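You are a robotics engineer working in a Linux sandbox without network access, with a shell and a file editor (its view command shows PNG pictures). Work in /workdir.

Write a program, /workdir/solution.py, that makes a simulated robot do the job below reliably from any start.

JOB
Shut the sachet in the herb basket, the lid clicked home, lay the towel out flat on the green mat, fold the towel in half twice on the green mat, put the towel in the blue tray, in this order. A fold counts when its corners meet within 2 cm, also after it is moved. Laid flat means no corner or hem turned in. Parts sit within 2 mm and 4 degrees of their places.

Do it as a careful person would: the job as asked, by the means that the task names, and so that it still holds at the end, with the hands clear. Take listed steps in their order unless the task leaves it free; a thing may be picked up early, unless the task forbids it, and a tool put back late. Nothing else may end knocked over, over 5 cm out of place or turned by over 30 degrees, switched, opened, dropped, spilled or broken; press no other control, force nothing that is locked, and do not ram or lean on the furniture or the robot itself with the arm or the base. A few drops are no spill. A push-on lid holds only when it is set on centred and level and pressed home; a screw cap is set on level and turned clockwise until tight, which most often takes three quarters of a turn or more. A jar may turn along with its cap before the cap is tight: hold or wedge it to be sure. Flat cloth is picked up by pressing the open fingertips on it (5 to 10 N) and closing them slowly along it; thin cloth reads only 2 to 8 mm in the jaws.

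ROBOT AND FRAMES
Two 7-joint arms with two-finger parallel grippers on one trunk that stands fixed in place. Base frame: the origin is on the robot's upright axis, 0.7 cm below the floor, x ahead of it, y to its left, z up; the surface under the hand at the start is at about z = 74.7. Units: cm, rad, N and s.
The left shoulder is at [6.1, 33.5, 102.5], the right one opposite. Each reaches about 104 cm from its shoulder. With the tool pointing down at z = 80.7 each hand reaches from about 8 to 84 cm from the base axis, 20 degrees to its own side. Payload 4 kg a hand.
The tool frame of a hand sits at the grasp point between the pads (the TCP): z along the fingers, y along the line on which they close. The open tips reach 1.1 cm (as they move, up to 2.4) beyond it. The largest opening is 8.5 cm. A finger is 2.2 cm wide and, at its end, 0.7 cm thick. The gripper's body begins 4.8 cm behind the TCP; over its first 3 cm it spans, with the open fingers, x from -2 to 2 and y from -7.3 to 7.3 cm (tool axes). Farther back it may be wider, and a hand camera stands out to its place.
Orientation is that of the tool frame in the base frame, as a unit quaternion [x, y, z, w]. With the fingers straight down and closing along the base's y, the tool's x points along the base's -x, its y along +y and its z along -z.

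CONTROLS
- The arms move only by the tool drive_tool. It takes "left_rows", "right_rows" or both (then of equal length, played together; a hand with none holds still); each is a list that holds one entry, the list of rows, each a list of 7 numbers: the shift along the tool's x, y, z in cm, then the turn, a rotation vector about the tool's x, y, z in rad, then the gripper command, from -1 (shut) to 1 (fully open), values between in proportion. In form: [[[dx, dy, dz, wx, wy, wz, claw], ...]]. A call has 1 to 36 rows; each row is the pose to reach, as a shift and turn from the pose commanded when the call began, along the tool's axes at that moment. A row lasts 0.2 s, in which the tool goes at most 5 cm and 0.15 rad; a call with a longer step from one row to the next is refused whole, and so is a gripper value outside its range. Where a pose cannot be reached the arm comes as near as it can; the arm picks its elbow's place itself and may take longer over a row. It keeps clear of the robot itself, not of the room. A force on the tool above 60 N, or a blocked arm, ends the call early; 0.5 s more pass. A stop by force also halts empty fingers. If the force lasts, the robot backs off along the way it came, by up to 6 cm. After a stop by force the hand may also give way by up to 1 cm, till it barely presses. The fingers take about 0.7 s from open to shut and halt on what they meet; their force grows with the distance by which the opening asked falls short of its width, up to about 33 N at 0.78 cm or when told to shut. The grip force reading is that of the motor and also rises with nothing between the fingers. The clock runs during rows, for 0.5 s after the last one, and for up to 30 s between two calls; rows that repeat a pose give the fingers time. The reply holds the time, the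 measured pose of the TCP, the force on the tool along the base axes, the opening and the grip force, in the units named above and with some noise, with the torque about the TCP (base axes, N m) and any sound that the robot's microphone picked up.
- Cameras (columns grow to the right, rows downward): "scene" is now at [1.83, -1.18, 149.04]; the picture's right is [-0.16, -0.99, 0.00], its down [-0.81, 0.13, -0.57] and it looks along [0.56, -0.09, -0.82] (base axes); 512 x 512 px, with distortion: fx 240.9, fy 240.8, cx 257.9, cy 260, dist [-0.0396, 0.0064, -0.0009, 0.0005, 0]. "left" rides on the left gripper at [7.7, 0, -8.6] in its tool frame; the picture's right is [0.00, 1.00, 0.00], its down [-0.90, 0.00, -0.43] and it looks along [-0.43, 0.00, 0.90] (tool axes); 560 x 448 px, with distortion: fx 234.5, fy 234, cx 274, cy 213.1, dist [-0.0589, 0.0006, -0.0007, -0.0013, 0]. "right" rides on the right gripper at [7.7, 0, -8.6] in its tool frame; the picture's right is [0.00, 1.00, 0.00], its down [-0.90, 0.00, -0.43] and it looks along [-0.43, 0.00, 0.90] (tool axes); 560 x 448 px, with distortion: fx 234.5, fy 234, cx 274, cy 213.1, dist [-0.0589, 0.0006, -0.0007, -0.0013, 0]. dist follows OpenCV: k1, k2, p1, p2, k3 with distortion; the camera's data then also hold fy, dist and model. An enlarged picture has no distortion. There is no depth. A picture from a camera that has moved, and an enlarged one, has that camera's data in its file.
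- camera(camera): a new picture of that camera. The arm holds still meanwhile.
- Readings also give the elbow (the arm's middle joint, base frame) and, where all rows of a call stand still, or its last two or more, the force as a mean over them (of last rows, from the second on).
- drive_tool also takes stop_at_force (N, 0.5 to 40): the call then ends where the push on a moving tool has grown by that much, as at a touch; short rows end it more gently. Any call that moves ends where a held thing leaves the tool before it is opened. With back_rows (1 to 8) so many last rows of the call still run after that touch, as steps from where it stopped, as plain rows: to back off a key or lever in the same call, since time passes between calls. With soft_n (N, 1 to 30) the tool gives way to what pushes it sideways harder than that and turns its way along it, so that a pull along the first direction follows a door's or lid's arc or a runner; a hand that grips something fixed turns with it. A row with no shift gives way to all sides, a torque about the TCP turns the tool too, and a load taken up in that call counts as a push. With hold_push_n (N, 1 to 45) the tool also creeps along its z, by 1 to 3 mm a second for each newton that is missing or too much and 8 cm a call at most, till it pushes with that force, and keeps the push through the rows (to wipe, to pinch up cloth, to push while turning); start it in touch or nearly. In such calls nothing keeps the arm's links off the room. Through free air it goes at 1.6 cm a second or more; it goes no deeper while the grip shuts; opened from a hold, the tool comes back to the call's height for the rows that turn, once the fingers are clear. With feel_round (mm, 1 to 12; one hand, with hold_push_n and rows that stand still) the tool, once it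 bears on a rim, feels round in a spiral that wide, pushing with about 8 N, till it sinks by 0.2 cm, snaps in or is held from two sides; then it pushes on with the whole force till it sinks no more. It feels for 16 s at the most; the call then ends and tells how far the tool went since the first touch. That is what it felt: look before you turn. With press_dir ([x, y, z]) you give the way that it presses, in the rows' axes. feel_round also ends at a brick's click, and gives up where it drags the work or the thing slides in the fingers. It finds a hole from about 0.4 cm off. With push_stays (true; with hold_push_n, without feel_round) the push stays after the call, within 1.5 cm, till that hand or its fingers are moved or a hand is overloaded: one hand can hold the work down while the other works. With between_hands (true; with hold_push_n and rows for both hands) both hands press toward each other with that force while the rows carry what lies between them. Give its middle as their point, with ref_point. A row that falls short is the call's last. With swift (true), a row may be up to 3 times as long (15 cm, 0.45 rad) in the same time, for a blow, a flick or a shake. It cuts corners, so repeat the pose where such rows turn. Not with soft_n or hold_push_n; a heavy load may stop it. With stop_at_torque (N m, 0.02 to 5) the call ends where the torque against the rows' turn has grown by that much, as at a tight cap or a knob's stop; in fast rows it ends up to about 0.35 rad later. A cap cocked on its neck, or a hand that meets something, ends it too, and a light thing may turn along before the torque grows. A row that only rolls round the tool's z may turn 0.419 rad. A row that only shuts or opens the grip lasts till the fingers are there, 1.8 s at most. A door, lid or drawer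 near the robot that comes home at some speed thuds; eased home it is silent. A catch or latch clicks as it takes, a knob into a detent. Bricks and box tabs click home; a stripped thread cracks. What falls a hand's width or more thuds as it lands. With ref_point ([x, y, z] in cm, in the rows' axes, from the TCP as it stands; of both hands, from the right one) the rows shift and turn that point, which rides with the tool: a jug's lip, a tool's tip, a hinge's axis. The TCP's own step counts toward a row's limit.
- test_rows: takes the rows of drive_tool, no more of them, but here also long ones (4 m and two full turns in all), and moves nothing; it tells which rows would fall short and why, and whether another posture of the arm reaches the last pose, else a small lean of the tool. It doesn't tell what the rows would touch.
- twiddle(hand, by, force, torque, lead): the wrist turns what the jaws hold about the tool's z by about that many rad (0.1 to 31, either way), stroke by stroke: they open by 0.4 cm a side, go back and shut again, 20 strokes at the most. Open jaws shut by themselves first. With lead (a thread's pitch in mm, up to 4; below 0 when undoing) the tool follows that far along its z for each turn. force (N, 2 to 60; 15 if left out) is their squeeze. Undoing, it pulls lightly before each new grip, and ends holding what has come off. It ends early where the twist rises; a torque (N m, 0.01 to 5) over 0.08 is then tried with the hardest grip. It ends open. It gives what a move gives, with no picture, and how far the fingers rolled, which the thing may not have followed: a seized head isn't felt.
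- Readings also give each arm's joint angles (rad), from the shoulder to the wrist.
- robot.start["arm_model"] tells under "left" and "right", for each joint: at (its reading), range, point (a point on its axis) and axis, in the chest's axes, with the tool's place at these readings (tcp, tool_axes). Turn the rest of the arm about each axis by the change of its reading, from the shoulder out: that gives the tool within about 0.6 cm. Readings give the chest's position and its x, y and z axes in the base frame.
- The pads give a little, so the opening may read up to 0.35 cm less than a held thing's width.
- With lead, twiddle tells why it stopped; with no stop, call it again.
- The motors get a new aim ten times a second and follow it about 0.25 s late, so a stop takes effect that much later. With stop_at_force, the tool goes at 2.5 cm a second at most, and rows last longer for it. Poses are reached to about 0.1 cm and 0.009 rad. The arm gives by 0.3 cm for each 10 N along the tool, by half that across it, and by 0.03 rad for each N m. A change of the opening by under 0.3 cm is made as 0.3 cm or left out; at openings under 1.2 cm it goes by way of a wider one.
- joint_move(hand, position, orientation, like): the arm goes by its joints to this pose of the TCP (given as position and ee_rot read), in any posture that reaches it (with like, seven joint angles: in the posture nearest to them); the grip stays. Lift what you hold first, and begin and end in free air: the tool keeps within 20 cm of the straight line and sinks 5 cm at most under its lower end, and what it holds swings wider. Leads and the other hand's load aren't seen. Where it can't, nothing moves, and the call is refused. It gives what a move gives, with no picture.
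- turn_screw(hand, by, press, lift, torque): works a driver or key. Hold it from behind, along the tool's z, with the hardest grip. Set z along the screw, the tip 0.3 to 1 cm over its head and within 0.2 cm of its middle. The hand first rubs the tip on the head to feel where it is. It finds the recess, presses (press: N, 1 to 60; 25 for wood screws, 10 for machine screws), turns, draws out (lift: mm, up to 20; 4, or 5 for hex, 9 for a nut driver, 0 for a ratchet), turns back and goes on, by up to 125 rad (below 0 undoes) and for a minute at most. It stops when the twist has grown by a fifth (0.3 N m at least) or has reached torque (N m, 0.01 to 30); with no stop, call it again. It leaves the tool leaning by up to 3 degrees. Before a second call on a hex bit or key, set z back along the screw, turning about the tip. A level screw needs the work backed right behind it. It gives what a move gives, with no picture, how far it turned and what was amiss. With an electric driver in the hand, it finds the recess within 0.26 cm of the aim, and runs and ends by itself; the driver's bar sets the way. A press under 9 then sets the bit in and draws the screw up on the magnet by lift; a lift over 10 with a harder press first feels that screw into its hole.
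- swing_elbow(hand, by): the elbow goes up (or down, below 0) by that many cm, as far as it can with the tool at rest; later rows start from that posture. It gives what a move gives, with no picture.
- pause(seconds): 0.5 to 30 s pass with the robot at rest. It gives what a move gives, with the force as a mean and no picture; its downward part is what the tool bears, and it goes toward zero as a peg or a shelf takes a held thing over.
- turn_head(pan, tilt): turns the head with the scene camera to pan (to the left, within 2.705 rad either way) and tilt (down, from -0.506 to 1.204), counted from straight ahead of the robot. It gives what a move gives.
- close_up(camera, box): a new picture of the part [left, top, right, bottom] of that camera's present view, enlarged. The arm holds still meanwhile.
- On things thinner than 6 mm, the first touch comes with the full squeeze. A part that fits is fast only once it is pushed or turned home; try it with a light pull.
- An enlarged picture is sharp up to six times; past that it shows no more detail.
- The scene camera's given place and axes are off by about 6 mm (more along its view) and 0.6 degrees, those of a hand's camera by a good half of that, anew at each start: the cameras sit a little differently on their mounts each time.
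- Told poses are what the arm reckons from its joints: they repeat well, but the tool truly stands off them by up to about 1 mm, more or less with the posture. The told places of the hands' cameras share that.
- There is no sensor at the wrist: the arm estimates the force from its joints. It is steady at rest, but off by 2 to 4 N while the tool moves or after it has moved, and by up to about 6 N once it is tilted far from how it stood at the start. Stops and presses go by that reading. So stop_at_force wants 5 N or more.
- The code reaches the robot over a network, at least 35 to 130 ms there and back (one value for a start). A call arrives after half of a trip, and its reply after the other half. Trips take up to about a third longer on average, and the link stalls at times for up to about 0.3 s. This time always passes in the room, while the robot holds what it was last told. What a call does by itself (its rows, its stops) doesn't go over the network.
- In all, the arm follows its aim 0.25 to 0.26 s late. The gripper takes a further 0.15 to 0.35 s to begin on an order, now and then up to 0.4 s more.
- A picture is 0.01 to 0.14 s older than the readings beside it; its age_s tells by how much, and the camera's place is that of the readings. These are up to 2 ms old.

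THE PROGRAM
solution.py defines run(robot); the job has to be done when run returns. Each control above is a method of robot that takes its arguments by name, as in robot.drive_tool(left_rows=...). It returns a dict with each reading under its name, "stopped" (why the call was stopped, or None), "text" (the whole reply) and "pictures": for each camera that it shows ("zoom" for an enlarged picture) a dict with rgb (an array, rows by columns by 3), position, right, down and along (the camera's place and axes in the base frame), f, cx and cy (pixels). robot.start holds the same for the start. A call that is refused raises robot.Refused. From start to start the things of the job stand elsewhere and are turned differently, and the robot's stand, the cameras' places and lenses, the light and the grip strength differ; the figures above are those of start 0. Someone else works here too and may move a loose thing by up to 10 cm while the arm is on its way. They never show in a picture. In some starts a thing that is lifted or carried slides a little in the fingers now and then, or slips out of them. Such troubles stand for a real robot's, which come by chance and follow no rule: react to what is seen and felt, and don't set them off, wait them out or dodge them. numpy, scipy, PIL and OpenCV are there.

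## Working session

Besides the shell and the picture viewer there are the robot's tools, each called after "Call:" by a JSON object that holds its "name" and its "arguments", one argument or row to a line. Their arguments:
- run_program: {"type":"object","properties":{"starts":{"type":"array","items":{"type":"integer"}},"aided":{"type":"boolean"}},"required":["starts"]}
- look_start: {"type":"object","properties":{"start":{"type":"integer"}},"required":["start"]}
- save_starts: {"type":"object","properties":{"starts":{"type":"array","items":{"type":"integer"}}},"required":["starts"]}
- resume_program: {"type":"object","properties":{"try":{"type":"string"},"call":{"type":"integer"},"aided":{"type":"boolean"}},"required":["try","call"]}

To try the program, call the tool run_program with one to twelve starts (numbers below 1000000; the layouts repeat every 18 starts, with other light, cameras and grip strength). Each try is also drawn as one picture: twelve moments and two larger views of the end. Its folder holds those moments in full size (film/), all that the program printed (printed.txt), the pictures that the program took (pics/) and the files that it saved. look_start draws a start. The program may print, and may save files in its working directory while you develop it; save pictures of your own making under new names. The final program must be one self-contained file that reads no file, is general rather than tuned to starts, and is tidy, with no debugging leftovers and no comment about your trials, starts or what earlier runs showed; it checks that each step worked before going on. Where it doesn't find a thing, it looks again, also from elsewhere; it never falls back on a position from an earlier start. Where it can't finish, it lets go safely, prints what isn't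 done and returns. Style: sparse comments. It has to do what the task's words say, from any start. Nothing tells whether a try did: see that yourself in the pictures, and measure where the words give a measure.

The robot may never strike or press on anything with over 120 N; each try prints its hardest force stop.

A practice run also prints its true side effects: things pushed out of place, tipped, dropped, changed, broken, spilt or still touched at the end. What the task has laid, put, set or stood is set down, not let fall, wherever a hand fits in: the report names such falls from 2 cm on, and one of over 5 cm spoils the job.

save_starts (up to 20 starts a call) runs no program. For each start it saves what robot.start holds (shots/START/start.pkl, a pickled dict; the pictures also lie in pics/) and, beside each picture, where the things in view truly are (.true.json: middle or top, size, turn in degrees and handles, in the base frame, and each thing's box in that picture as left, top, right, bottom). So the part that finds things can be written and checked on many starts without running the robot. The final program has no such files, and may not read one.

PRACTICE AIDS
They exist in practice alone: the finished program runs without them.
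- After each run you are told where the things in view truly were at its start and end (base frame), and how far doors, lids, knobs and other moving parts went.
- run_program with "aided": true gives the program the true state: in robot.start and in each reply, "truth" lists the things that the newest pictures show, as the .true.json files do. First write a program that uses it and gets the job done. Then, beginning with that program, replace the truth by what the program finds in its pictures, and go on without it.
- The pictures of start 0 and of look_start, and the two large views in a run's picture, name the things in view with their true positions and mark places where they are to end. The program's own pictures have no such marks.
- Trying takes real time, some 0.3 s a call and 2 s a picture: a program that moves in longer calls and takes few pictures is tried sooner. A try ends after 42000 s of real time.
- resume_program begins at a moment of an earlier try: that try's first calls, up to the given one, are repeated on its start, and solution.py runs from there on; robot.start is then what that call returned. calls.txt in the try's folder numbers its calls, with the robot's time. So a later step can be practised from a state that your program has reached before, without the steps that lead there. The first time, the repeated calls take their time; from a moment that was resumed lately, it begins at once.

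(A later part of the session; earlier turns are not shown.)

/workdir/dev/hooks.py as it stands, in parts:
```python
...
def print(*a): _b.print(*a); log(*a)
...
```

```bash
cd /workdir && cat src/p4_towel.py
```

```text
Grip = collections.namedtuple("Grip", "corner edge yaw inset layers", defaults=(1.9, 1))


class TowelWork:
    """Spreads the towel, folds it twice and lays it in the tray, choosing each step by how it lies."""

    SIZE = np.array([39.7, 29.6])
    LAYER = 0.45
    BITES = {1: (3.0, 0.45), 2: (4.2, 0.8), 4: (7.0, 1.25)}  # by layers: how far in and how high a finger pins them

    def __init__(self, bench):
        self.bench = bench
        self.site, self.out = self.choose_site()
        self.along = left_of(self.out)
        self.folds = 0
        self.tried = []
        self.dragged = False

    def choose_site(self):
        """Middle and outward axis of a place for the flat towel: on the mat, off the tray, within reach."""
        mat, tray = self.bench.mat, self.bench.tray_outline()

        def merit(x, y, turn):
            middle = np.array([x, y])
            far_left, near_left, near_right, far_right = box = rectangle(middle, towards(turn), self.SIZE[::-1])
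            room = min(*(min(depth_in(mat, p), -depth_in(tray, p) - 2) for p in box),
                       *(-depth_in(box, p) - 2 for p in tray))
            spans = [norm(p - shoulder(hand)[:2]) for hand, points in
                     (("left", (far_left, near_left, near_right)), ("right", (far_right, middle))) for p in points]
            margins = np.array([(room - 5) / 2, (71 - max(spans)) / 3, (min(spans) - 30) / 3])
            return -np.exp(-margins).sum() - turn ** 2

        x, y, turn = max(itertools.product(range(42, 66), range(-10, 40, 2), np.arange(-0.4, 0.41, 0.1)),
                         key=lambda option: merit(*option))
        return np.array([x, y], float), towards(turn)

    def spot(self, out, along, height):
        return at(self.site + self.out * out + self.along * along, self.bench.z + height)

    def survey(self):
        bench = self.bench
        bench.park()
        z = bench.z + self.LAYER
        for view in bench.scene_views(self.site):
            outline = find_towel(view, z, bench.mat)
            if outline is not None:
                around = [at(p + 5 * d, z) for p in outline[::10] for d in COMPASS[::12]]
                outline = find_towel(bench.zoom("scene", view, around), z, bench.mat)
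            if outline is not None:
                return outline
        raise Trouble("the towel isn't to be seen")

    def corner_near(self, hand, place, within=6.0):
        """The corner as the hand's camera sees it."""
        outline = find_towel(self.bench.look(hand), self.bench.z + self.LAYER, self.bench.mat)
        corners = [] if outline is None else [c for c in corners_of(outline) if norm(c.place - place) < within]
        if not corners:
            raise Trouble("the towel isn't where it was")
        return min(corners, key=lambda c: c.flaw + norm(c.place - place) / 2)

    def pin_of(self, grip):
        """Where the inner finger pins the cloth, and the way in from the edge."""
        inward = left_of(grip.edge) * np.copysign(1, grip.corner.inward @ left_of(grip.edge))
        inset = max(grip.inset, 2.4 / np.tan(np.clip(grip.corner.angle, 0.7, 1.5)))
        return grip.corner.place + inset * grip.edge + self.BITES[grip.layers][0] * inward, inward

    def sweep(self, hand, grip):
        """Poses in which one fingertip rests on the cloth while the other sweeps its edge in along the ground."""
        (pin, inward), (depth, height) = self.pin_of(grip), self.BITES[grip.layers]
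        pin = at(pin, self.bench.z + height + TRAY_FLOOR * (depth_in(self.bench.tray_outline(), pin) > 0))
        sideways = least_lean(hand, [pin, pin + UP * 6], grip.yaw, inward * 0.2, level=True) - inward * 0.2
        poses = []
        for opening in np.arange(depth + 1.2, height + 0.75, -0.4):
            lean = sideways + inward * np.arcsin(height / (opening + 0.7))
            q = tips_at(pin + UP * 1.1 * np.sin(norm(sideways)), grip.yaw, lean, opening)
            closing = tool_axes(q)[:, 1]
            poses.append(moved(q, -closing * np.copysign(opening / 2, closing[:2] @ inward)))
        return poses

    def best_grip(self, hand, corner, edge, turn=0.0):
        """The grip at a corner that leaves room for a later turn, and its ease."""
        def room(grip):
            poses = self.sweep(hand, grip)
            after = 2.2 - abs(grip.yaw + turn - heading(outward(hand, self.spot(0, 18 * SIDE[hand], 0))))
            reach = min(ease(hand, moved(poses[0], UP * 4)), ease(hand, poses[-1]), 0.55 - norm(poses[0][4:6]))
            return min(reach, after, 0.05) - 0.01 * (towards(grip.yaw) @ edge)

        grip = max((Grip(corner, edge, heading(edge) + k * PI) for k in (-1, 0, 1)), key=room)
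        return grip, room(grip)

    def inspect(self, grips):
        """The grips with their corners as seen from straight above."""
        for _ in range(3):
            ways = {}
            for hand, (corner, _, yaw, *_) in grips.items():
                q = reaching(hand, at(corner.place - 6 * towards(yaw), self.bench.z + 9), yaw, opening=5)
                ways[hand] = [over_view(q, corner.place)]
            self.bench.move(ways)
            seen = {hand: grip._replace(corner=self.corner_near(hand, grip.corner.place)) for hand, grip in grips.items()}
            if all(norm(seen[hand].corner.place - grips[hand].corner.place) < 2.5 for hand in grips):
                return seen
            grips = seen
        raise Trouble("the towel's corner isn't clear")

    def take(self, grips):
        bench = self.bench
        grips = self.inspect(grips)
        sweeps = {hand: self.sweep(hand, grip) for hand, grip in grips.items()}
        bench.move({hand: [moved(poses[0], UP * h) for h in (6, 2.5)] for hand, poses in sweeps.items()})
        for hand, poses in sweeps.items():
            bench.go(hand, moved(poses[0], -UP * 0.4), step=0.4, stop_at_force=6)
            level = bench.position(hand)[2] - poses[0][2] - 0.1
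            sweeps[hand] = [moved(q, UP * level) for q in poses]
        bench.drive(sweeps)
        bench.grip(0, *grips)
        self.check_hold(*grips)
        return grips

    def check_hold(self, *hands):
        if min(self.bench.opening(hand) for hand in hands) < 0.2:
            raise Trouble("the towel isn't in the fingers")

    def carry(self, ways, yaws, lean=(0, 0), step=3.0):
        self.bench.move({hand: [reaching(hand, p, yaws[hand], lean) for p in way] for hand, way in ways.items()}, step)
        self.check_hold(*ways)

    def release(self, hands, away):
        bench = self.bench
        bench.grip(5, *hands)
        bench.move({hand: [moved(bench.pose(hand), at(away, 2.5))] for hand in hands}, step=1.5)

    def staleness(self, corner):
        return 1.5 * sum(norm(corner.place - place) < 3 for place in self.tried)

    def drag_out(self, outline):
        """Hangs the towel from one corner and draws it out over the mat, which leaves another corner at its tail."""
        middle = outline.mean(axis=0)
        options = []
        for corner, hand in itertools.product(corners_of(outline), SIDE):
            prominence = (middle - corner.place) @ self.along if self.dragged else norm(middle - corner.place)
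            cost = corner.flaw - prominence / 8 + self.staleness(corner) + 2 * (hand == "right")
            turns = wrap(heading(-self.along) - heading(corner.inward)) + 2 * PI * np.arange(-1, 2)
            for edge, turn in itertools.product(edges_of(corner), turns):
                grip, room = self.best_grip(hand, corner, edge, turn)
                options.append((cost + abs(turn) / 20 - 20 * min(room, 0) - room, hand, grip, turn))
        _, hand, grip, turn = min(options, key=lambda option: option[0])
        self.tried.append(grip.corner.place)
        self.take({hand: grip})
        self.dragged = False
        self.carry({hand: [at((grip.corner.place + middle) / 2, self.bench.z + 25)]}, {hand: grip.yaw})
        first, last = (-19, min(28, 18 + depth_in(self.bench.mat, self.spot(3, 20, 0)))) if hand == "left" else (-12, 6)
        way = [self.spot(3, first + (last - first) * u, h) for u, h in ((0, 52), (0.2, 43), (0.55, 22), (1, 1.2))]
        self.carry({hand: way}, {hand: grip.yaw + turn})
        self.release([hand], self.along * 2)
        self.dragged, self.tried = True, []

    def pairs(self, outline):
        """Pairs of corners that span a long edge or a diagonal, with their cost and the cloth's length between them."""
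        corners = [c for c in corners_of(outline) if c.angle < 2.2 and c.flaw < 2.0]
        for a, b in itertools.permutations(corners, 2):
            gap, way = norm(b.place - a.place), unit(b.place - a.place)
            if (outline.mean(axis=0) - a.place) @ left_of(way) < 0:
                continue
            cost = a.flaw + b.flaw + self.staleness(a) + self.staleness(b)
            depths = np.array([depth_in(outline, p) for p in np.linspace(a.place, b.place, 40)])
            askew = sorted(np.arccos(np.clip([edges_of(a)[0] @ way, -edges_of(b)[1] @ way], -1, 1)))
            if -3.5 < gap - self.SIZE[0] < 3 and depths.min() > -3.5 and askew[0] < 0.25 and askew[1] < 0.7:
                yield cost + np.mean(abs(depths)) / 3 + abs(gap - self.SIZE[0]) / 3, a, b, self.SIZE[0]
            elif -7.5 < gap - norm(self.SIZE) < 4:
                yield cost + 4 + abs(gap - norm(self.SIZE)) / 8, a, b, norm(self.SIZE)

    def pair_grips(self, left, right, length):
        """Both hands' grips and the turn that brings them side by side; None if out of reach."""
        line = unit(left.place - right.place)
        turn = wrap(heading(self.along) - heading(line))
        grips = {}
        for hand, corner in (("left", left), ("right", right)):
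            edges = [-SIDE[hand] * line] if length == self.SIZE[0] else edges_of(corner)
            grips[hand], room = max((self.best_grip(hand, corner, edge, turn) for edge in edges), key=lambda g: g[1])
            if room < 0 or line[1] < -0.1:
                return None
        return grips, turn

    def lay_out(self, grips, turn, length, middle):
        """Hangs the towel between both hands and lays it down on the site, trailing to the side on which it lay."""
        self.tried += [grip.corner.place for grip in grips.values()]
        left, right = (grip.corner.place for grip in self.take(grips).values())
        self.dragged = False
        held = {hand: self.bench.tips(hand) for hand in SIDE}
        half = (norm(held["left"] - held["right"]) + np.clip(length - norm(left - right), -1, 3)) / 2
        self.carry({hand: [p + UP * 22] for hand, p in held.items()}, {hand: grips[hand].yaw for hand in SIDE})
        side = np.copysign(1, (middle - left) @ left_of(right - left))
        profile = ((20, 31), (13, 24), (-2, 10), (-12, 0.9))
        self.carry({hand: [self.spot(side * out, half * SIDE[hand], h) for out, h in profile] for hand in SIDE},
                   {hand: grips[hand].yaw + turn for hand in SIDE})
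        self.release(SIDE, -side * self.out)
        self.tried = []

    def spread(self, outline):
        self.folds = 0
        for cost, a, b, length in sorted(self.pairs(outline), key=lambda pair: pair[0]):
            plan = self.pair_grips(a, b, length) or self.pair_grips(b, a, length)
            if cost < 8 and plan:
                return self.lay_out(*plan, length, outline.mean(axis=0))
        return self.drag_out(outline)

    def is_flat(self, outline):
        quad = quadrilateral(outline)
        if quad is None:
            return False
        sides = [(a.place, b.place) for a, b in zip(quad, quad[1:] + quad[:1])]
        return (all(abs(norm(b - a) - size) < 1.2 and bulge(outline, a, b) < 1.5
                    for (a, b), size in zip(sides, np.tile(self.SIZE, 2)))
                and all(c.flaw < 1.2 and depth_in(self.bench.mat, c.place) > 1 for c in quad))

    def fold(self, targets, way, length, top, height, tilt, aim):
        """Carries the held end over in an arc till it lies on the other end, whose corners it looks at on the way."""
        bench = self.bench
        starts = {hand: bench.pose(hand) for hand in targets}
        held = {hand: bench.tips(hand)[:2] for hand in targets}
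        for part in (range(1, 6), range(6, 9)):
            ways = {hand: [] for hand in targets}
            for (hand, target), k in itertools.product(targets.items(), part):
                flap = length - (target - held[hand]) @ way
                end = target - flap * way + aim[hand]
                u = (1 - np.cos(PI * k / 8)) / 4 + k / 16
                rise = 0.5 + (height - 0.5) * u + top * abs(np.sin(PI * k / 8)) ** 0.8
                lean = starts[hand][4:6] * max(0, 1 - k / 4) - way * tilt * max(0, k - 2) / 6
                ways[hand].append(reaching(hand, at(held[hand] + (end - held[hand]) * u, bench.z + rise),
                                           starts[hand][3], lean))
            bench.move(ways, step=3)
            self.check_hold(*targets)
            if part[-1] < 8:
                targets = {hand: self.corner_near(hand, target, 4).place for hand, target in targets.items()}

    def fold_lengthwise(self, near_left, near_right, far_right, far_left):
        along = unit(near_left.place - near_right.place + far_left.place - far_right.place)
        way = left_of(along)
        self.take({"left": self.best_grip("left", far_left, -along)[0],
                   "right": self.best_grip("right", far_right, along)[0]})
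        aim = {hand: along * (0.9 - 2.0 * side) + way * (0.5 * side - 1.1) for hand, side in SIDE.items()}
        self.fold({"left": near_left.place, "right": near_right.place}, way, self.SIZE[1], 9, 1.8, 0.35, aim)
        self.release(SIDE, way)

    def fold_across(self, near_left, near_right, far_right, far_left):
        bench, hand = self.bench, "left"
        way = unit(near_left.place - near_right.place)
        out = -left_of(way)
        self.take({hand: Grip(near_right, out, heading(out), 5.5, 2)})
        if bench.opening(hand) < 0.65:
            raise Trouble("the fingers didn't get both layers")
        self.fold({hand: near_left.place}, way, self.SIZE[0], 13, 2.8, 0.5, {hand: 5.2 * out - 0.0 * way})
        self.release([hand], 6 * way)

    def tray_plans(self, corner, edge):
        """Ways to take the folded towel by its spine and draw it into the tray, each with its cost."""
        bench, hand = self.bench, "right"
        basket = bench.basket[:2] - bench.tray
        for quarter, flip, whole in itertools.product(range(4), (-1, 0, 1), (-1, 0, 1)):
            way = towards(heading(bench.tray_axis) + quarter * PI / 2)
            aside = -left_of(way) * np.sign(basket @ left_of(way))
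            cost, tail, shift = (2, -11.7, 4) if quarter % 2 else (0, -14, 1.5) if basket @ way > 0 else (1, -7.5, 1.5)
            grip = Grip(corner, edge, heading(edge) + flip * PI, 6.0, 4)
            poses = self.sweep(hand, grip)
            turn = wrap(heading(-way) - heading(self.pin_of(grip)[1])) + 2 * PI * whole
            tail = bench.tray + tail * way + shift * aside - towards(heading(edge) + turn)
            room = min(ease(hand, moved(poses[0], UP * 6)), ease(hand, poses[-1]),
                       ease(hand, reaching(hand, at(tail - 6 * way, bench.z + 24), grip.yaw + turn)),
                       ease(hand, tips_at(at(tail + 15 * way, bench.z + 3), grip.yaw + turn, -0.3 * way)))
            yield cost - 50 * min(room, 0) - min(room, 0.3), grip, turn, tail, way

    def put_away(self, near_left, near_right, far_right, far_left):
        bench, hand = self.bench, "right"
        edge = unit(far_right.place - near_right.place + far_left.place - near_left.place)
        _, grip, turn, tail, way = min(self.tray_plans(near_right, edge), key=lambda plan: plan[0])
        pin, inward = self.pin_of(self.take({hand: grip})[hand])
        if bench.opening(hand) < 1.0:
            raise Trouble("the fingers didn't get all the layers")
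        self.carry({hand: [at(pin + 4 * inward, bench.z + 10), at(pin + 5 * inward, bench.z + 19)]},
                   {hand: grip.yaw}, 0.4 * inward)
        profile = ((-7, 24), (-7, 16.5), (0, 15), (4.5, 12), (8.5, 7.5), (12.3, 2.3))
        self.carry({hand: [at(tail + s * way, bench.z + h) for s, h in profile]}, {hand: grip.yaw + turn}, -0.45 * way, 2.5)
        q = bench.pose(hand)
        bench.drive({hand: [moved(q, at(way * 2.5 * u, 0), 7 * u) for u in (0.33, 0.67, 1, 1, 1)]})
        bench.go(hand, reaching(hand, bench.tips(hand) + at(2 * way, 8), q[3], q[4:6], 7))
```

```bash
cd /workdir && cat src/p3_basket.py; for f in dev/mk.sh dev/tl.py dev/t1.py dev/hooks.py dev/res.sh dev/sum.sh dev/t4.py dev/t3.py dev/b4.py dev/show.sh dev/mont.py dev/dbg.py; do echo "#### $f"; cat $f; done
```

```text
class Bench(Body):
    """The robot with what it knows of the mat and the tray."""

    def __init__(self, robot):
        super().__init__(robot)
        self.z = 74.5  # a guess until the mat has been felt
        self.mat = self.tray = self.tray_axis = self.basket = None

    def rest_pose(self, hand):
        return pose([33, 50 * SIDE[hand], 104], 0.3 * SIDE[hand])

    def park(self, *hands):
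        ways = {}
        for hand in hands or SIDE:
            now, rest = self.pose(hand), self.rest_pose(hand)
            if norm(now[:3] - rest[:3]) > 2:
                rise = max(0.0, self.z + 15 - now[2])
                ways[hand] = [reaching(hand, self.tips(hand) + UP * rise, now[3], now[4:6], now[6]), rest]
        if ways:
            self.move(ways)

    def home(self, hand):
        q = self.rest_pose(hand)
        self.call("joint_move", hand=hand, position=q[:3].tolist(), like=[-0.5 * SIDE[hand], 0.2, 0, 1.7, 0, 1.2, 0],
                  orientation=Rotation.from_matrix(tool_axes(q)).as_quat().tolist())

    def scene_views(self, target):
        """The head camera's view, then others turned about the target."""
        yield self.look("scene")
        for pan in (0, 0.3, -0.3):
            self.call("turn_head", pan=heading(target) + pan, tilt=0.96)
            yield self.look("scene")

    def find_bench(self):
        for view in self.scene_views((60, -10)):
            self.mat = find_mat(view, self.z)
            tray = None if self.mat is None else find_tray(view, self.z, self.mat)
            if tray is not None:
                self.tray, self.tray_axis = tray
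                return view
        raise Trouble("the mat and the tray are not to be seen")

    def tray_outline(self, margin=0.0):
        return rectangle(self.tray, self.tray_axis, TRAY_SIZE + 2 * margin)

    def bare_spot(self, hand, view):
        xs, ys = np.arange(15, 95.0), np.arange(-70, 70.0)
        grid = np.stack([*np.meshgrid(xs, ys), np.full((len(ys), len(xs)), self.z)], -1)
        bare = cv2.remap(np.uint8(colours(view.rgb)["mat"]), np.float32(view.project(grid)), None, cv2.INTER_NEAREST)
        room = ndimage.distance_transform_edt(np.pad(cv2.medianBlur(bare, 3), 1))[1:-1, 1:-1]
        away = np.linalg.norm(grid[..., :2] - shoulder(hand)[:2], axis=-1)
        score = np.where((away > 35) & (away < 76), np.minimum(room, 10) - away / 30, -9)
        return grid.reshape(-1, 3)[np.argmax(score), :2]

    def calibrate(self, hand):
        """Feels the mat's height and finds how the hand's camera sits on its mount."""
        spot = self.bare_spot(hand, self.find_bench())
        yaw = heading(outward(hand, spot))
        lean = least_lean(hand, [at(spot, self.z), at(spot, self.z + 12)], yaw)
        self.go(hand, *(tips_at(at(spot, self.z + h), yaw, lean) for h in (12, 2.5)))
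        if not self.go(hand, tips_at(at(spot, self.z - 3.5), yaw, lean), step=0.25, stop_at_force=7):
            raise Trouble("the mat wasn't felt")
        self.z = self.tips(hand)[2] - 1.1 * np.sin(norm(lean))
        above = moved(self.pose(hand), UP * 1.0, opening=WIDE)
        self.drive({hand: [moved(above, opening=0), above]})
        fingers = self.position(hand) + finger_outline(self.opening(hand)) @ self.axes(hand).T
        around = fingers + np.array(list(itertools.product((-0.8, 0.8), repeat=3)))[:, None]
        offset = camera_offset(self.zoom(hand, self.look(hand), around.reshape(-1, 3)), fingers)
        if offset is None:
            raise Trouble("the fingertips weren't made out")
        self.mount_error[hand] = self.axes(hand).T @ offset

    def get_ready(self):
        for hand in SIDE:
            self.home(hand)
        for hand in SIDE:
            persist(lambda: self.calibrate(hand), self.park, 3)
            self.park(hand)


class BasketWork:
    """The right hand puts the sachet into the basket and presses the lid on."""

    HAND = "right"
    BASKET_HEIGHT, LID_SEAT = 4.4, 3.6
    GRIPS = {"sachet": (2.2, 3.15), "lid": (1.45, 1.6)}  # the fingertips' height over the foot, the width held

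    def __init__(self, bench):
        self.bench = bench
        self.floor = bench.z + TRAY_FLOOR
        self.places = {}
        self.yaw, self.lean = 0.0, np.zeros(2)
        self.view = self.put_back = None

    def over(self, xy, height, opening):
        return tips_at(at(xy, self.floor + height), self.yaw, self.lean, opening)

    def overviews(self):
        bench, hand = self.bench, self.HAND
        bench.park()
        view = bench.find_bench()
        yield bench.zoom("scene", view, [at(p, bench.z + 2) for p in bench.tray_outline(7)])
        for turn in (0, 1.2, -1.2):
            yaw = heading(outward(hand, bench.tray)) + turn
            bench.go(hand, reaching(hand, at(bench.tray, bench.z + 28), yaw, opening=WIDE))
            yield bench.look(hand)

    def survey(self, *names):
        for view in self.overviews():
            for name in set(names) - set(self.places):
                foot = find_part(view, name, self.floor, self.bench.tray, 32, 0.5)
                if foot is not None:
                    self.places[name] = foot
            if set(names) <= set(self.places):
                break
        else:
            raise Trouble("not found: " + ", ".join(set(names) - set(self.places)))
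        middle = np.mean(list(self.places.values()), axis=0)[:2]
        ahead = heading(outward(self.HAND, middle))
        self.yaw = ahead + np.clip(wrap(heading(middle - self.bench.tray) - ahead), -1.8, 1.8)
        self.lean = least_lean(self.HAND, [p + UP * h for p in self.places.values() for h in (1, 10)], self.yaw)

    def inspect(self, name, height=9.0, opening=WIDE):
        """Looks down on a part from close by, following it if it has been moved."""
        aim = self.places.pop(name)
        for _ in range(3):
            self.bench.go(self.HAND, over_view(self.over(aim, height, opening), aim))
            self.view = self.bench.look(self.HAND)
            foot = find_part(self.view, name, self.floor, aim, 14, 0.2, any_height=True)
            if foot is None:
                break
            if norm(foot[:2] - aim[:2]) < 1.6:
                self.places[name] = foot
                return foot
            aim = foot
        raise Trouble(f"the {name} isn't where it was")

    def locate(self, name):
        if name in self.places:
            with contextlib.suppress(Trouble):
                return self.inspect(name)
        self.survey(name)
        return self.inspect(name)

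    def take(self, name):
        bench, hand = self.bench, self.HAND
        height, width = self.GRIPS[name]
        foot = self.locate(name)
        level = 0.0 if depth_in(bench.tray_outline(), foot) > 0 else -TRAY_FLOOR
        if name == "lid" and foot[2] > self.floor + 2.5:
            level = self.LID_SEAT + 0.5
        grasp = moved(self.over(foot, level + height, width), opening=width + 2.2)
        bench.go(hand, moved(grasp, UP * 5), moved(grasp, UP * 2))
        if bench.go(hand, grasp, step=0.5, stop_at_force=10) and bench.position(hand)[2] > grasp[2] + 0.5:
            raise Trouble(f"the fingers met something on their way to the {name}")
        self.put_back = grasp
        bench.grip(0, hand)
        if abs(bench.opening(hand) - width) > 0.6:
            raise Trouble(f"the {name} isn't in the fingers")
        bench.go(hand, self.over(foot, height + max(self.BASKET_HEIGHT + 0.4, level + 1.5), 0), step=2.5)

    def bring_over_basket(self, name):
        height = self.GRIPS[name][0] + self.BASKET_HEIGHT
        basket = self.inspect("basket", height + 0.6, 0)
        self.bench.go(self.HAND, self.over(basket - 4.5 * at(towards(self.yaw), 0), height + 1.2, 0),
                      self.over(basket, height + 1.2, 0), step=2.5)
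        return basket

    def sachet_is_in(self):
        basket = self.locate("basket")
        u, v = self.view.project([at(basket[:2] + p, self.floor + 3.6) for p in COMPASS]).astype(int).T
        return colours(self.view.rgb)["olive"][v, u].mean() > 0.6

    def insert_sachet(self):
        bench, hand = self.bench, self.HAND
        if self.sachet_is_in():
            return
        self.take("sachet")
        low = self.over(self.bring_over_basket("sachet"), self.BASKET_HEIGHT + 0.05, 0)
        if bench.go(hand, low, step=0.4, stop_at_force=7) and bench.position(hand)[2] > low[2] + 1.2:
            raise Trouble("the sachet didn't go into the basket")
        self.let_go(5.0)
        if not self.sachet_is_in():
            raise Trouble("the sachet isn't in the basket")

    def shut_lid(self):
        bench, hand = self.bench, self.HAND
        if "basket" not in self.places:
            self.locate("basket")
        self.take("lid")
        home = self.over(self.bring_over_basket("lid"), self.LID_SEAT + self.GRIPS["lid"][0], 0)
        bench.go(hand, moved(home, -UP * 0.8), step=0.25, stop_at_force=7)
        presses = [{"hold_push_n": 22}, {"hold_push_n": 35, "feel_round": 4}, {"hold_push_n": 45}]
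        on_rim = bench.position(hand)[2] > home[2] + 0.45
        for press in presses[int(on_rim):]:
            if bench.heard("snap", "click") or bench.opening(hand) < 1:
                break
            bench.drive({hand: [bench.pose(hand)] * 8}, press_dir=(-bench.axes(hand)[2]).tolist(), **press)
        if not bench.heard("snap", "click"):
            raise Trouble("the lid didn't click")
        self.let_go(4.0)

    def let_go(self, opening):
        bench, hand = self.bench, self.HAND
        self.put_back = None
        bench.grip(opening, hand)
        bench.go(hand, self.over(bench.tips(hand), 9, opening))

    def recover(self):
        """Lifts the hand and sets a held part back where it stood."""
        bench, hand = self.bench, self.HAND
        bench.go(hand, moved(bench.pose(hand), UP * max(0.0, self.floor + 8 - bench.tips(hand)[2])))
        if self.put_back is not None and bench.asked[hand] == 0 and bench.opening(hand) > 1.0:
            place = moved(self.put_back, opening=0)
            bench.go(hand, moved(place, UP * (bench.position(hand)[2] - place[2])))
            bench.go(hand, place, step=0.5, stop_at_force=7)
            self.let_go(bench.opening(hand) + 2)

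    def run(self):
        with contextlib.suppress(Trouble):
            self.survey("sachet", "basket", "lid")
        persist(self.insert_sachet, self.recover, 6)
        persist(self.shut_lid, self.recover, 6)
#### dev/mk.sh
#!/bin/bash
cd /workdir; cat src/p*.py dev/hooks.py "$@" dev/tail.py > solution.py; python3 dev/lint.py; date
#### dev/tl.py
def tr(b):
    t=b.truth['towel']; return np.array(t['own_corners']),t['lies_open'],round(t['top_z']-b.z,1)
def wrapm(cls,name):
    f=getattr(cls,name)
    def g(s,*a,**k):
        if name=='take':
            C=tr(s.bench)[0][:,:2]; o=[]
            for h,(c,*_) in a[0].items():
                d=np.linalg.norm(C-c.place,axis=1); o.append(f'{h[0]}:c{d.argmin()}+{d.min():.1f}')
            log('>> take',*o)
        return f(s,*a,**k)
    setattr(cls,name,g)
wrapm(TowelWork,'take')
def describe(w,o):
    q=quadrilateral(o); C,op,top=tr(w.bench)
    s=q and [(a.place,b.place) for a,b in zip(q,q[1:]+q[:1])]
    log('>> open',op,'top',top,'area',round(area(o)/1175,2),*(('sides',np.array([norm(a-b) for a,b in s]),'bulge',np.array([bulge(o,a,b) for a,b in s]),'flaw',np.array([c.flaw for c in q]),'true',np.linalg.norm(C-np.roll(C,1,0),axis=1)) if q and op>0.85 else ()))
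_cn=TowelWork.corner_near
def cn(s,hand,place,*a):
    c=_cn(s,hand,place,*a); C=tr(s.bench)[0]; k=np.linalg.norm(C[:,:2]-c.place,axis=1).argmin()
    log('corner',hand,k,'err',c.place-C[k,:2],'prior',place-C[k,:2],'h',round(C[k,2]-s.bench.z,1),'flaw',round(c.flaw,1),'tips',s.bench.tips(hand))
    return c
TowelWork.corner_near=cn
def order(w):
    C=tr(w.bench)[0][:,:2]; m=C.mean(0)
    return [int(np.argmax((C-m)@(w.along*a+w.out*o))) for a,o in ((1,-1),(-1,-1),(-1,1),(1,1))]
def rel(w,K,tag,o=None):
    C=tr(w.bench)[0][K]
    if tag=='T':
        log('>> T max %.1f'%max(norm((a-b)[:2]) for a in C for b in C),np.round([norm((C[k]-C[0])[:2]) for k in (3,2,1)],1),'top',tr(w.bench)[2]); return
    f=lambda d:'(%.1f %.1f %.1f)'%(d[:2]@w.out,d[:2]@w.along,d[2])
    s=f(C[3]-C[0])+f(C[2]-C[1]) if tag=='F1' else ''.join(f(C[k]-C[0]) for k in (3,2,1))+' max %.1f'%max(norm((a-b)[:2]) for a in C for b in C)
    log('>>',tag,s,'top',tr(w.bench)[2],'' if o is None else bounding_box(o)[2])
def snap(b,r=16,c=None):
    v=b.look('scene'); c=b.truth['towel']['centre'] if c is None else c
    b.zoom('scene',v,[np.add(c,d) for d in itertools.product((-r,r),(-r,r),(0,))])
#### dev/t1.py
def run(robot):
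    b=Bench(robot); b.get_ready()
    log('z',round(b.z,2),b.mount_error['left'],b.mount_error['right'])
    w=TowelWork(b); log('site',w.site,round(heading(w.out),1))
    for k in range(10):
        o=w.survey(); describe(w,o)
        if w.is_flat(o): print('flat after',k); break
        if k==9: return
        try: w.spread(o)
        except Trouble as e:
            log('>>',e)
            b.grip(5,*SIDE)
    K=order(w)
    w.fold_lengthwise(*quadrilateral(o)); o=w.survey(); rel(w,K,'F1',o)
    w.fold_across(*quadrilateral(o)); o=w.survey(); rel(w,K,'F2',o)
    b.basket=np.array(b.truth['herb basket']['centre'])
    w.put_away(*quadrilateral(o)); b.park(); snap(b,20,at(b.tray,b.z)); rel(w,K,'T')
#### dev/hooks.py

# ---- dev hooks
import time as _time, traceback as _tb, builtins as _b
_T0=_time.time()
np.set_printoptions(precision=2,suppress=True,linewidth=200)
_LOG=open('log.txt','w',buffering=1)
def log(*a): _b.print(*a,file=_LOG)
def print(*a): _b.print(*a); log(*a)
_call=Body.call
Body.n=0; Body.truth={}; VERBOSE=False
def call(s,control,**k):
    s.n+=1
    out=_call(s,control,**k)
    if out.get('truth'): s.truth={**s.truth,**{t['name']:t for t in out['truth']}}
    if control not in('camera','close_up'):
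        l=s.state
        hs=[h for h in SIDE if h+'_rows' in k or k.get('hand')==h]
        extra=[x.replace("the force on the tool changed by as much as was asked","FORCE").split("; the commanded")[0][:170] for x in l['text'].split('\n') if x and not x.startswith(('left_','right_','time','chest','head','left joints','right joints','truth'))]
        (print if VERBOSE or any('FORCE' not in e for e in extra) else log)(f"#{s.n} t={l['time']:.1f}", *[f"| {h[0].upper()} {l[h+'_position']} F{l.get(h+'_mean force') or l[h+'_wrist_force']} o={l[h+'_opening']} g={l[h+'_gripper_force']}" for h in hs], *extra)
    else:
        t={t['name']:t for t in out.get('truth') or []}.get('towel')
        log(f"#{s.n} {control} {k['camera']}", (t['own_corners'],t['lies_open'],t['top_z']) if t else '')
    return out
Body.call=call
#### dev/res.sh
#!/bin/bash
# res.sh run_dir script : build with the calibration of that run
cd /workdir; python3 - $1 > dev/_cal.py <<'P'
import re,sys
l=re.search(r'^z (.*)',open(f'/workdir/runs/{sys.argv[1]}/log.txt').read(),re.M)[1]
v=[float(x) for x in re.findall(r'-?[\d.]+',l)]
print(f'''def resume(robot):
    b=Bench(robot); b.z={v[0]}; b.mount_error['left']=np.array({v[1:4]}); b.mount_error['right']=np.array({v[4:7]})
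    log('z',round(b.z,2),b.mount_error['left'],b.mount_error['right'])
    b.find_bench(); return b,TowelWork(b)
def snap(b,r=16,c=None):
    v=b.look('scene'); c=b.truth['towel']['centre'] if c is None else c
    b.zoom('scene',v,[np.add(c,d) for d in itertools.product((-r,r),(-r,r),(0,))])
''')
P
shift; dev/mk.sh dev/tl.py dev/_cal.py "$@"
#### dev/sum.sh
#!/bin/bash
cd /workdir; r=${1:-$(ls runs | tail -1 | cut -c1-3)}
for d in $(ls -d runs/${r}_* | sort -t t -k3 -n); do echo -n "${d#*start}: "; grep -E '^>>|left the tool|^EXC|trying again' $d/log.txt | grep -v -E "ended early: stopped.*left the" | sed -E 's/>> open ([0-9.]+) top.*/[\1]/; s/>> take//; s/.*left the tool.*/SLIP/; s/.*the towel isn.t in the fingers.*/EMPTY/; s/.*the towel isn.t where it was.*/MOVED/; s/>> //; s/:c//g; s/\+[01]\.[0-9]//g' | tr '\n' ' ' | tr -s ' '; echo; done; date
#### dev/t4.py
def run(robot):
    b,w=resume(robot); K=[2,1,0,3]; h='left'
    C=tr(b)[0][K][:,:2]; way=unit(C[0]-C[1]); out=-left_of(way); yaw=heading(out)
    def st(tag):
        snap(b,9,b.tips(h)-UP*2); D=tr(b)[0][K]-b.tips(h)
        print(tag,b.opening(h),b.push(h),*['(%.1f %.1f %.1f)'%(d[:2]@out,d[:2]@way,d[2]) for d in D[[1,2,0]]])
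    S=at(C[1]+OUT*out+INNER*way,b.z+PH+DZ)
    def pp(x):
        a=np.arcsin(PH/(x+0.7)); u=at(way*np.cos(a),np.sin(a))
        return tips_at(S-u*x/2,yaw,way*a,x)
    b.go(h,moved(pp(W),UP*8),moved(pp(W),UP*1.5)); b.go(h,pp(W),step=0.4); print('push',b.push(h))
    b.drive({h:[pp(x) for x in np.arange(W,WE-.01,-0.4)]}); st('mid'); b.grip(0,h)
    st('pinch')
    if b.opening(h)<0.6: return
    g=b.tips(h)[:2]
    for part in (range(1,5),range(5,7),range(7,9)):
        T=tr(b)[0][K[0]][:2]; flap=39.7-(T-g)@way; end=T+(AIM-flap)*way+OUT*out; P=[]
        for k in part:
            u=(1-np.cos(PI*k/8))/4+k/16
            P.append(reaching(h,at(g+(end-g)*u,b.z+0.2+(H-0.2)*u+13*abs(np.sin(PI*k/8))**0.8),yaw,-way*TILT*max(0,k-2)/6))
        b.go(h,*P,step=3)
        if k!=6: st(f'arc{k} flap {flap:.1f}')
    b.grip(REL,h); st('open')
    b.go(h,moved(b.pose(h),at(6*way,1.5)),step=1.5); o=w.survey(); rel(w,K,'F2',o); print(open('log.txt').read().split('>>')[-1])
#### dev/t3.py
def run(robot):
    b,w=resume(robot); o=w.survey(); K=order(w); print(K)
    w.fold_lengthwise(*quadrilateral(o)); o=w.survey(); rel(w,K,'F1',o)
#### dev/b4.py
def run(robot):
    b=Bench(robot); b.get_ready()
    log('z',round(b.z,2),b.mount_error['left'],b.mount_error['right'])
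    w=BasketWork(b); w.run()
    b.look('right')
    b.park(); v=b.look('scene'); c=b.truth['towel']['centre']; b.zoom('scene',v,[np.add(c,d) for d in itertools.product((-17,17),(-17,17),(0,))])
#### dev/show.sh
#!/bin/bash
# show.sh cols scale pattern
cd /workdir; d=$(ls -d runs/* | tail -1); python3 dev/mont.py $1 $2 $(ls $d/pics/*.png | grep -v /000_ | grep -E "$3"); date
#### dev/mont.py
import sys
from PIL import Image, ImageDraw
def mont(files, out, cols=3, scale=1.0):
    ims=[Image.open(f).convert('RGB') for f in files]
    w=max(i.width for i in ims); h=max(i.height for i in ims)
    rows=(len(ims)+cols-1)//cols
    W,H=int(w*scale),int(h*scale)
    M=Image.new('RGB',(W*cols,H*rows))
    for k,(i,f) in enumerate(zip(ims,files)):
        i=i.resize((int(i.width*scale),int(i.height*scale)),Image.LANCZOS)
        p=f.split('/')
        ImageDraw.Draw(i).text((3,3),(p[1][:14]+' ' if len(p)>2 else '')+p[-1][:-4],fill=(255,255,0))
        M.paste(i,((k%cols)*W,(k//cols)*H))
    M.save(out)
if __name__=='__main__':
    mont(sys.argv[3:], '/workdir/pics/m.png', int(sys.argv[1]), float(sys.argv[2]))
#### dev/dbg.py
import sys; sys.path.insert(0,'/workdir/dev')
from corn import *
def work(f):
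    z,C=truth_for(f); v=View(loadpic(f)); o=find_towel(v,z+.45,BIG)
    d,L=runlog(f)
    class R: start={}
    b=Bench(R); b.z=z; s=View(loadpic(sorted(glob.glob(d+'/pics/*scene.png'))[1])); b.mat=find_mat(s,z); b.tray,b.tray_axis=find_tray(s,z,b.mat)
    return TowelWork(b),o,C
if __name__=='__main__':
  for f in sys.argv[1:]:
    w,o,C=work(f)
    for c,a,b,l in w.pairs(o):
        line=unit(a.place-b.place); left,right=(a,b) if line[1]>0 else (b,a); line=unit(left.place-right.place); turn=wrap(heading(w.along)-heading(line))
        print(round(c,1),a.place,b.place,round(norm(a.place-b.place),1),np.array(w.best_yaw('left',left,-line,turn)),np.array(w.best_yaw('right',right,line,turn)))
    print([(c.place.round(1).tolist(),round(c.angle,1)) for c in corners_of(o)],C)
```

```bash
cd /workdir && dev/sum.sh 040; ls runs | tail -15; ls runs/040_start0 runs/040_start0/pics runs/040_start0/film; cat runs/040_start0/printed.txt | cut -c1-220 | tail -40
```

```text
0: [0.26] l3 [0.39] l3 r1+8.2 [0.52] l3 r1+4.6 [0.52] l3 r0 [0.6] l3 r0 [0.95] l3 r0 [1.0] l3 r0 F1 (0.5 0.1 0.9)(0.6 0.9 1.4) top 2.1 [40.88 15.81] l1 F2 (0.4 0.2 0.4)(0.6 1.3 1.0)(-0.1 0.4 1.7) max 1.4 top 3.6 [21.64 17.08] r2+18.9 T max 1.8 [0.6 1.2 0.7] top 4.4 
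1: [0.27] l2+10.2 MOVED [0.27] l1 [0.55] l1 r3 [0.57] l0 [0.46] l0 r2 [0.55] l1 r2 MOVED [0.55] l0 r3 [0.99] l0 r3 [1.0] l1 r2 [1.0] 
3: [0.27] l2+10.4 [0.41] l0 [0.45] l0 r2 [0.53] l0 r2 [0.55] l1 r2 [0.98] l1 r2 F1 (0.9 0.6 2.0)(-0.4 1.1 0.8) top 2.3 [41.08 15.48] l3 F2 (0.2 0.6 0.5)(-0.9 3.2 0.1)(-0.8 2.7 1.6) max 3.4 top 3.3 [22.23 16.48] r0+18.2 T max 3.9 [2.2 3.9 2. ] top 4.4 
4: [0.25] l3 [0.5] l3 r1+8.3 [0.55] l3 r1+10.1 MOVED [0.55] l3 r1+10.2 MOVED [0.55] l1+3.5 [0.47] l1 r2 [1.0] l0 r3 F1 (0.6 0.5 0.9)(0.2 0.9 1.6) top 2.1 [40.65 15.43] l3 F2 (0.5 0.5 0.4)(-0.3 2.6 0.2)(-0.8 1.6 1.6) max 2.6 top 3.2 [22.09 16.28] r1+17.4 T max 4.2 [3.4 1.4 4.2] top 4.1 
5: [0.24] l0+3.4 [0.41] l0+2.5 r2 EMPTY [0.43] l2 [0.47] l2 r0 [0.55] l2 r1 [0.44] l2 r1 [0.45] l2 r1 [0.45] l2 r1 [0.45] l2 r1 [0.44] 
10: [0.26] l3 [0.5] l3 r1+5.5 [0.53] l3 r1+5.0 [0.55] l3 r1+6.3 [0.53] l3 r1+4.5 [0.57] l3 r1 [0.57] l3 r1 [0.55] l3 r1 [0.58] l2 r1 [1.0] l2 r1 F1 (1.2 0.5 1.7)(-0.3 1.2 0.4) top 2.3 [40.68 15.41] l0 F2 (0.4 0.5 0.4)(-0.3 3.0 0.3)(-0.2 2.7 1.4) max 3.0 top 3.1 [21.69 16.33] r3+18.5 T max 3.6 [0.8 3.6 2.2] top 3.8 
11: [0.24] l3 [0.37] l3+2.2 r0 [0.98] l2 r1 [1.0] l3 r0 F1 (0.3 -0.2 0.5)(1.9 0.6 1.8) top 2.2 [40.48 16.08] l1 F2 (0.3 -0.2 0.6)(1.4 1.0 1.3)(-0.7 -0.5 2.2) max 2.6 top 4.2 [21.6 16.64] r1+18.3 T max 2.2 [1.1 2.2 2.1] top 5.4 
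13: [0.28] l2+10.0 [0.4] l3+9.7 [0.35] l1 [0.41] l1 r3+4.3 [0.57] l0 r3+2.1 EMPTY [0.56] l0 r3 [0.86] l1 r2+4.2 [0.92] l0 r3 [1.0] l1 r2 F1 (1.3 0.8 2.1)(-0.6 1.1 0.9) top 2.3 [40.62 15.58] l3 F2 (0.5 0.9 0.3)(-1.2 2.9 0.0)(-0.8 2.5 1.5) max 3.1 top 3.1 [21.9 16.12] r0+18.3 T max 4.7 [0.7 4.7 3.2] top 4.0 
15: [0.27] l2+10.0 [0.44] l0 [0.42] l0 r3+2.1 [0.97] l1 r2 F1 (2.1 0.6 1.5)(0.7 0.6 1.0) top 2.2 [40.58 16.22] l3 F2 (1.7 0.6 1.1)(0.4 -1.5 1.6)(-0.6 -2.7 1.8) max 4.0 top 4.2 [21.34 16.71] r3+18.8 EXC Trouble('a move ended early: out of reach') [('put_away', 988), ('g', 1032), ('take', 819), ('inspect', 810), ('move', 259)] 
16: [0.26] l2+9.7 [0.44] l2+9.7 r0 [0.51] l2+10.1 r0 [0.51] l2+10.3 r0 [0.5] l2+10.2 r0 [0.52] l2+10.3 r0 [0.53] l2+10.3 r0 [0.45] l2+5.8 r0 [0.45] l2+3.6 r0 EMPTY [0.45] 
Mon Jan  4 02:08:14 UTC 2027
036_start5
036_start6
037_start6
038_start6
039_start6
040_start0
040_start1
040_start10
040_start11
040_start13
040_start15
040_start16
040_start3
040_start4
040_start5
runs/040_start0:
calls.txt
film
film.png
log.txt
pics
printed.txt
solution.py

runs/040_start0/film:
00_0s.png
01_21s.png
02_38s.png
03_67s.png
04_85s.png
05_106s.png
06_129s.png
07_159s.png
08_195s.png
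09_243s.png
10_278s.png
11_312s.png

runs/040_start0/pics:
000_left.json
000_left.png
000_right.json
000_right.png
000_scene.json
000_scene.png
005_scene.json
005_scene.png
010_left.json
010_left.png
011_zoom.json
011_zoom.png
013_scene.json
013_scene.png
018_right.json
018_right.png
019_zoom.json
019_zoom.png
022_scene.json
022_scene.png
023_zoom.json
023_zoom.png
025_left.json
025_left.png
040_scene.json
040_scene.png
041_zoom.json
041_zoom.png
043_left.json
043_left.png
044_right.json
044_right.png
060_scene.json
060_scene.png
061_zoom.json
061_zoom.png
063_left.json
063_left.png
064_right.json
064_right.png
079_scene.json
079_scene.png
080_zoom.json
080_zoom.png
082_left.json
082_left.png
083_right.json
083_right.png
097_scene.json
097_scene.png
098_zoom.json
098_zoom.png
100_left.json
100_left.png
101_right.json
101_right.png
114_scene.json
114_scene.png
115_zoom.json
115_zoom.png
117_left.json
117_left.png
118_right.json
118_right.png
131_scene.json
131_scene.png
132_zoom.json
132_zoom.png
134_left.json
134_left.png
135_right.json
135_right.png
143_left.json
143_left.png
144_right.json
144_right.png
150_scene.json
150_scene.png
151_zoom.json
151_zoom.png
153_left.json
153_left.png
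160_left.json
160_left.png
165_scene.json
165_scene.png
166_zoom.json
166_zoom.png
168_right.json
168_right.png
181_scene.json
181_scene.png
182_zoom.json
182_zoom.png
flat after 6
real 1354
```

View /workdir/runs/040_start0/film.png

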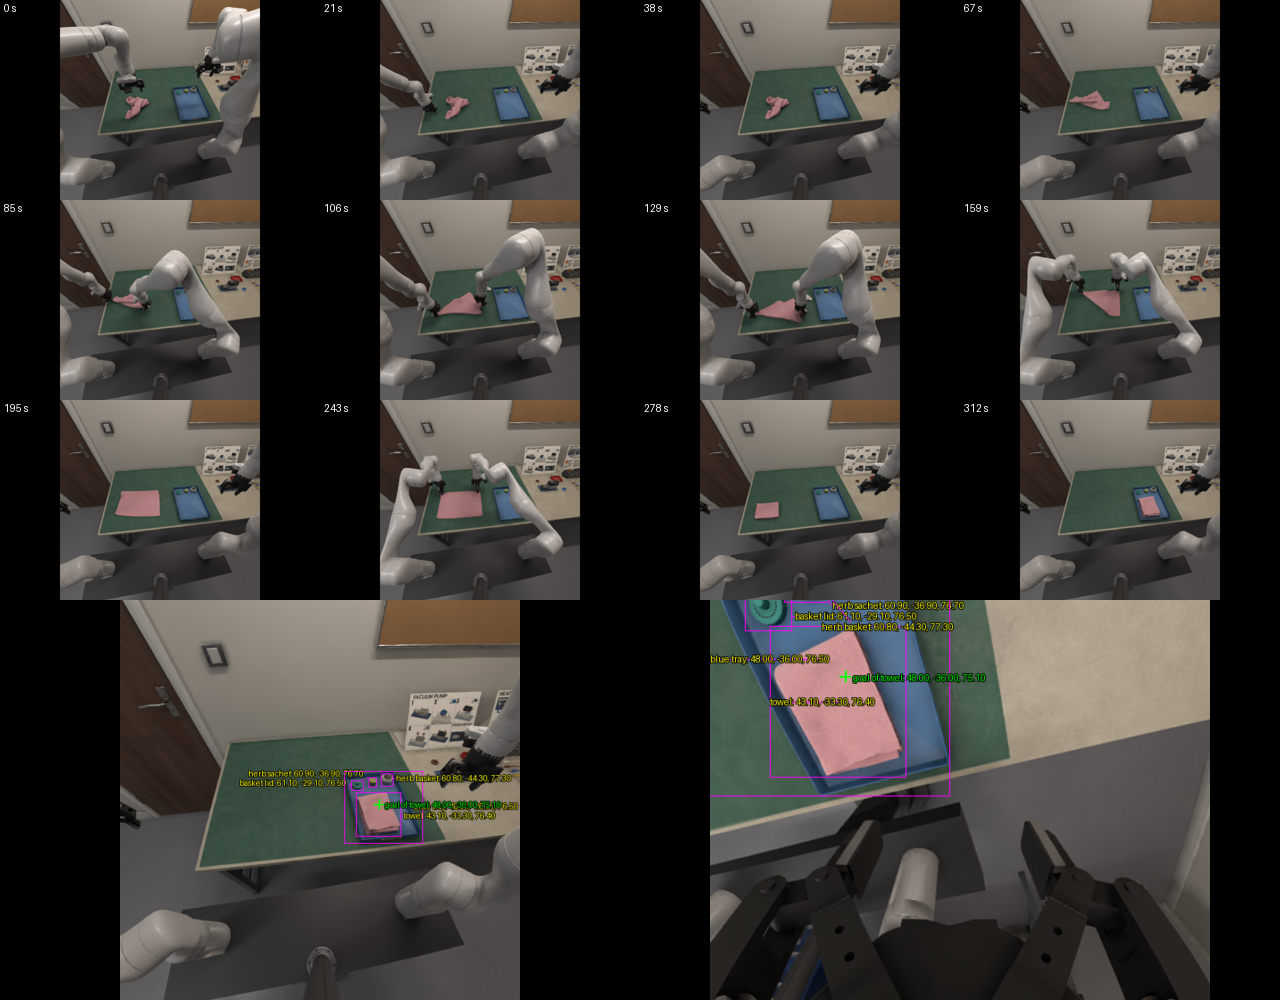

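```bash
cd /workdir && F=""; for s in 0 3 4 10 11 13; do F="$F $(ls runs/040_start$s/pics/*zoom.png | tail -3 | tr '\n' ' ')"; done; python3 dev/mont.py 6 0.6 $F; python3 -c "
from PIL import Image; print(Image.open('pics/m.png').size)"
```

```text
(1842, 921)
```

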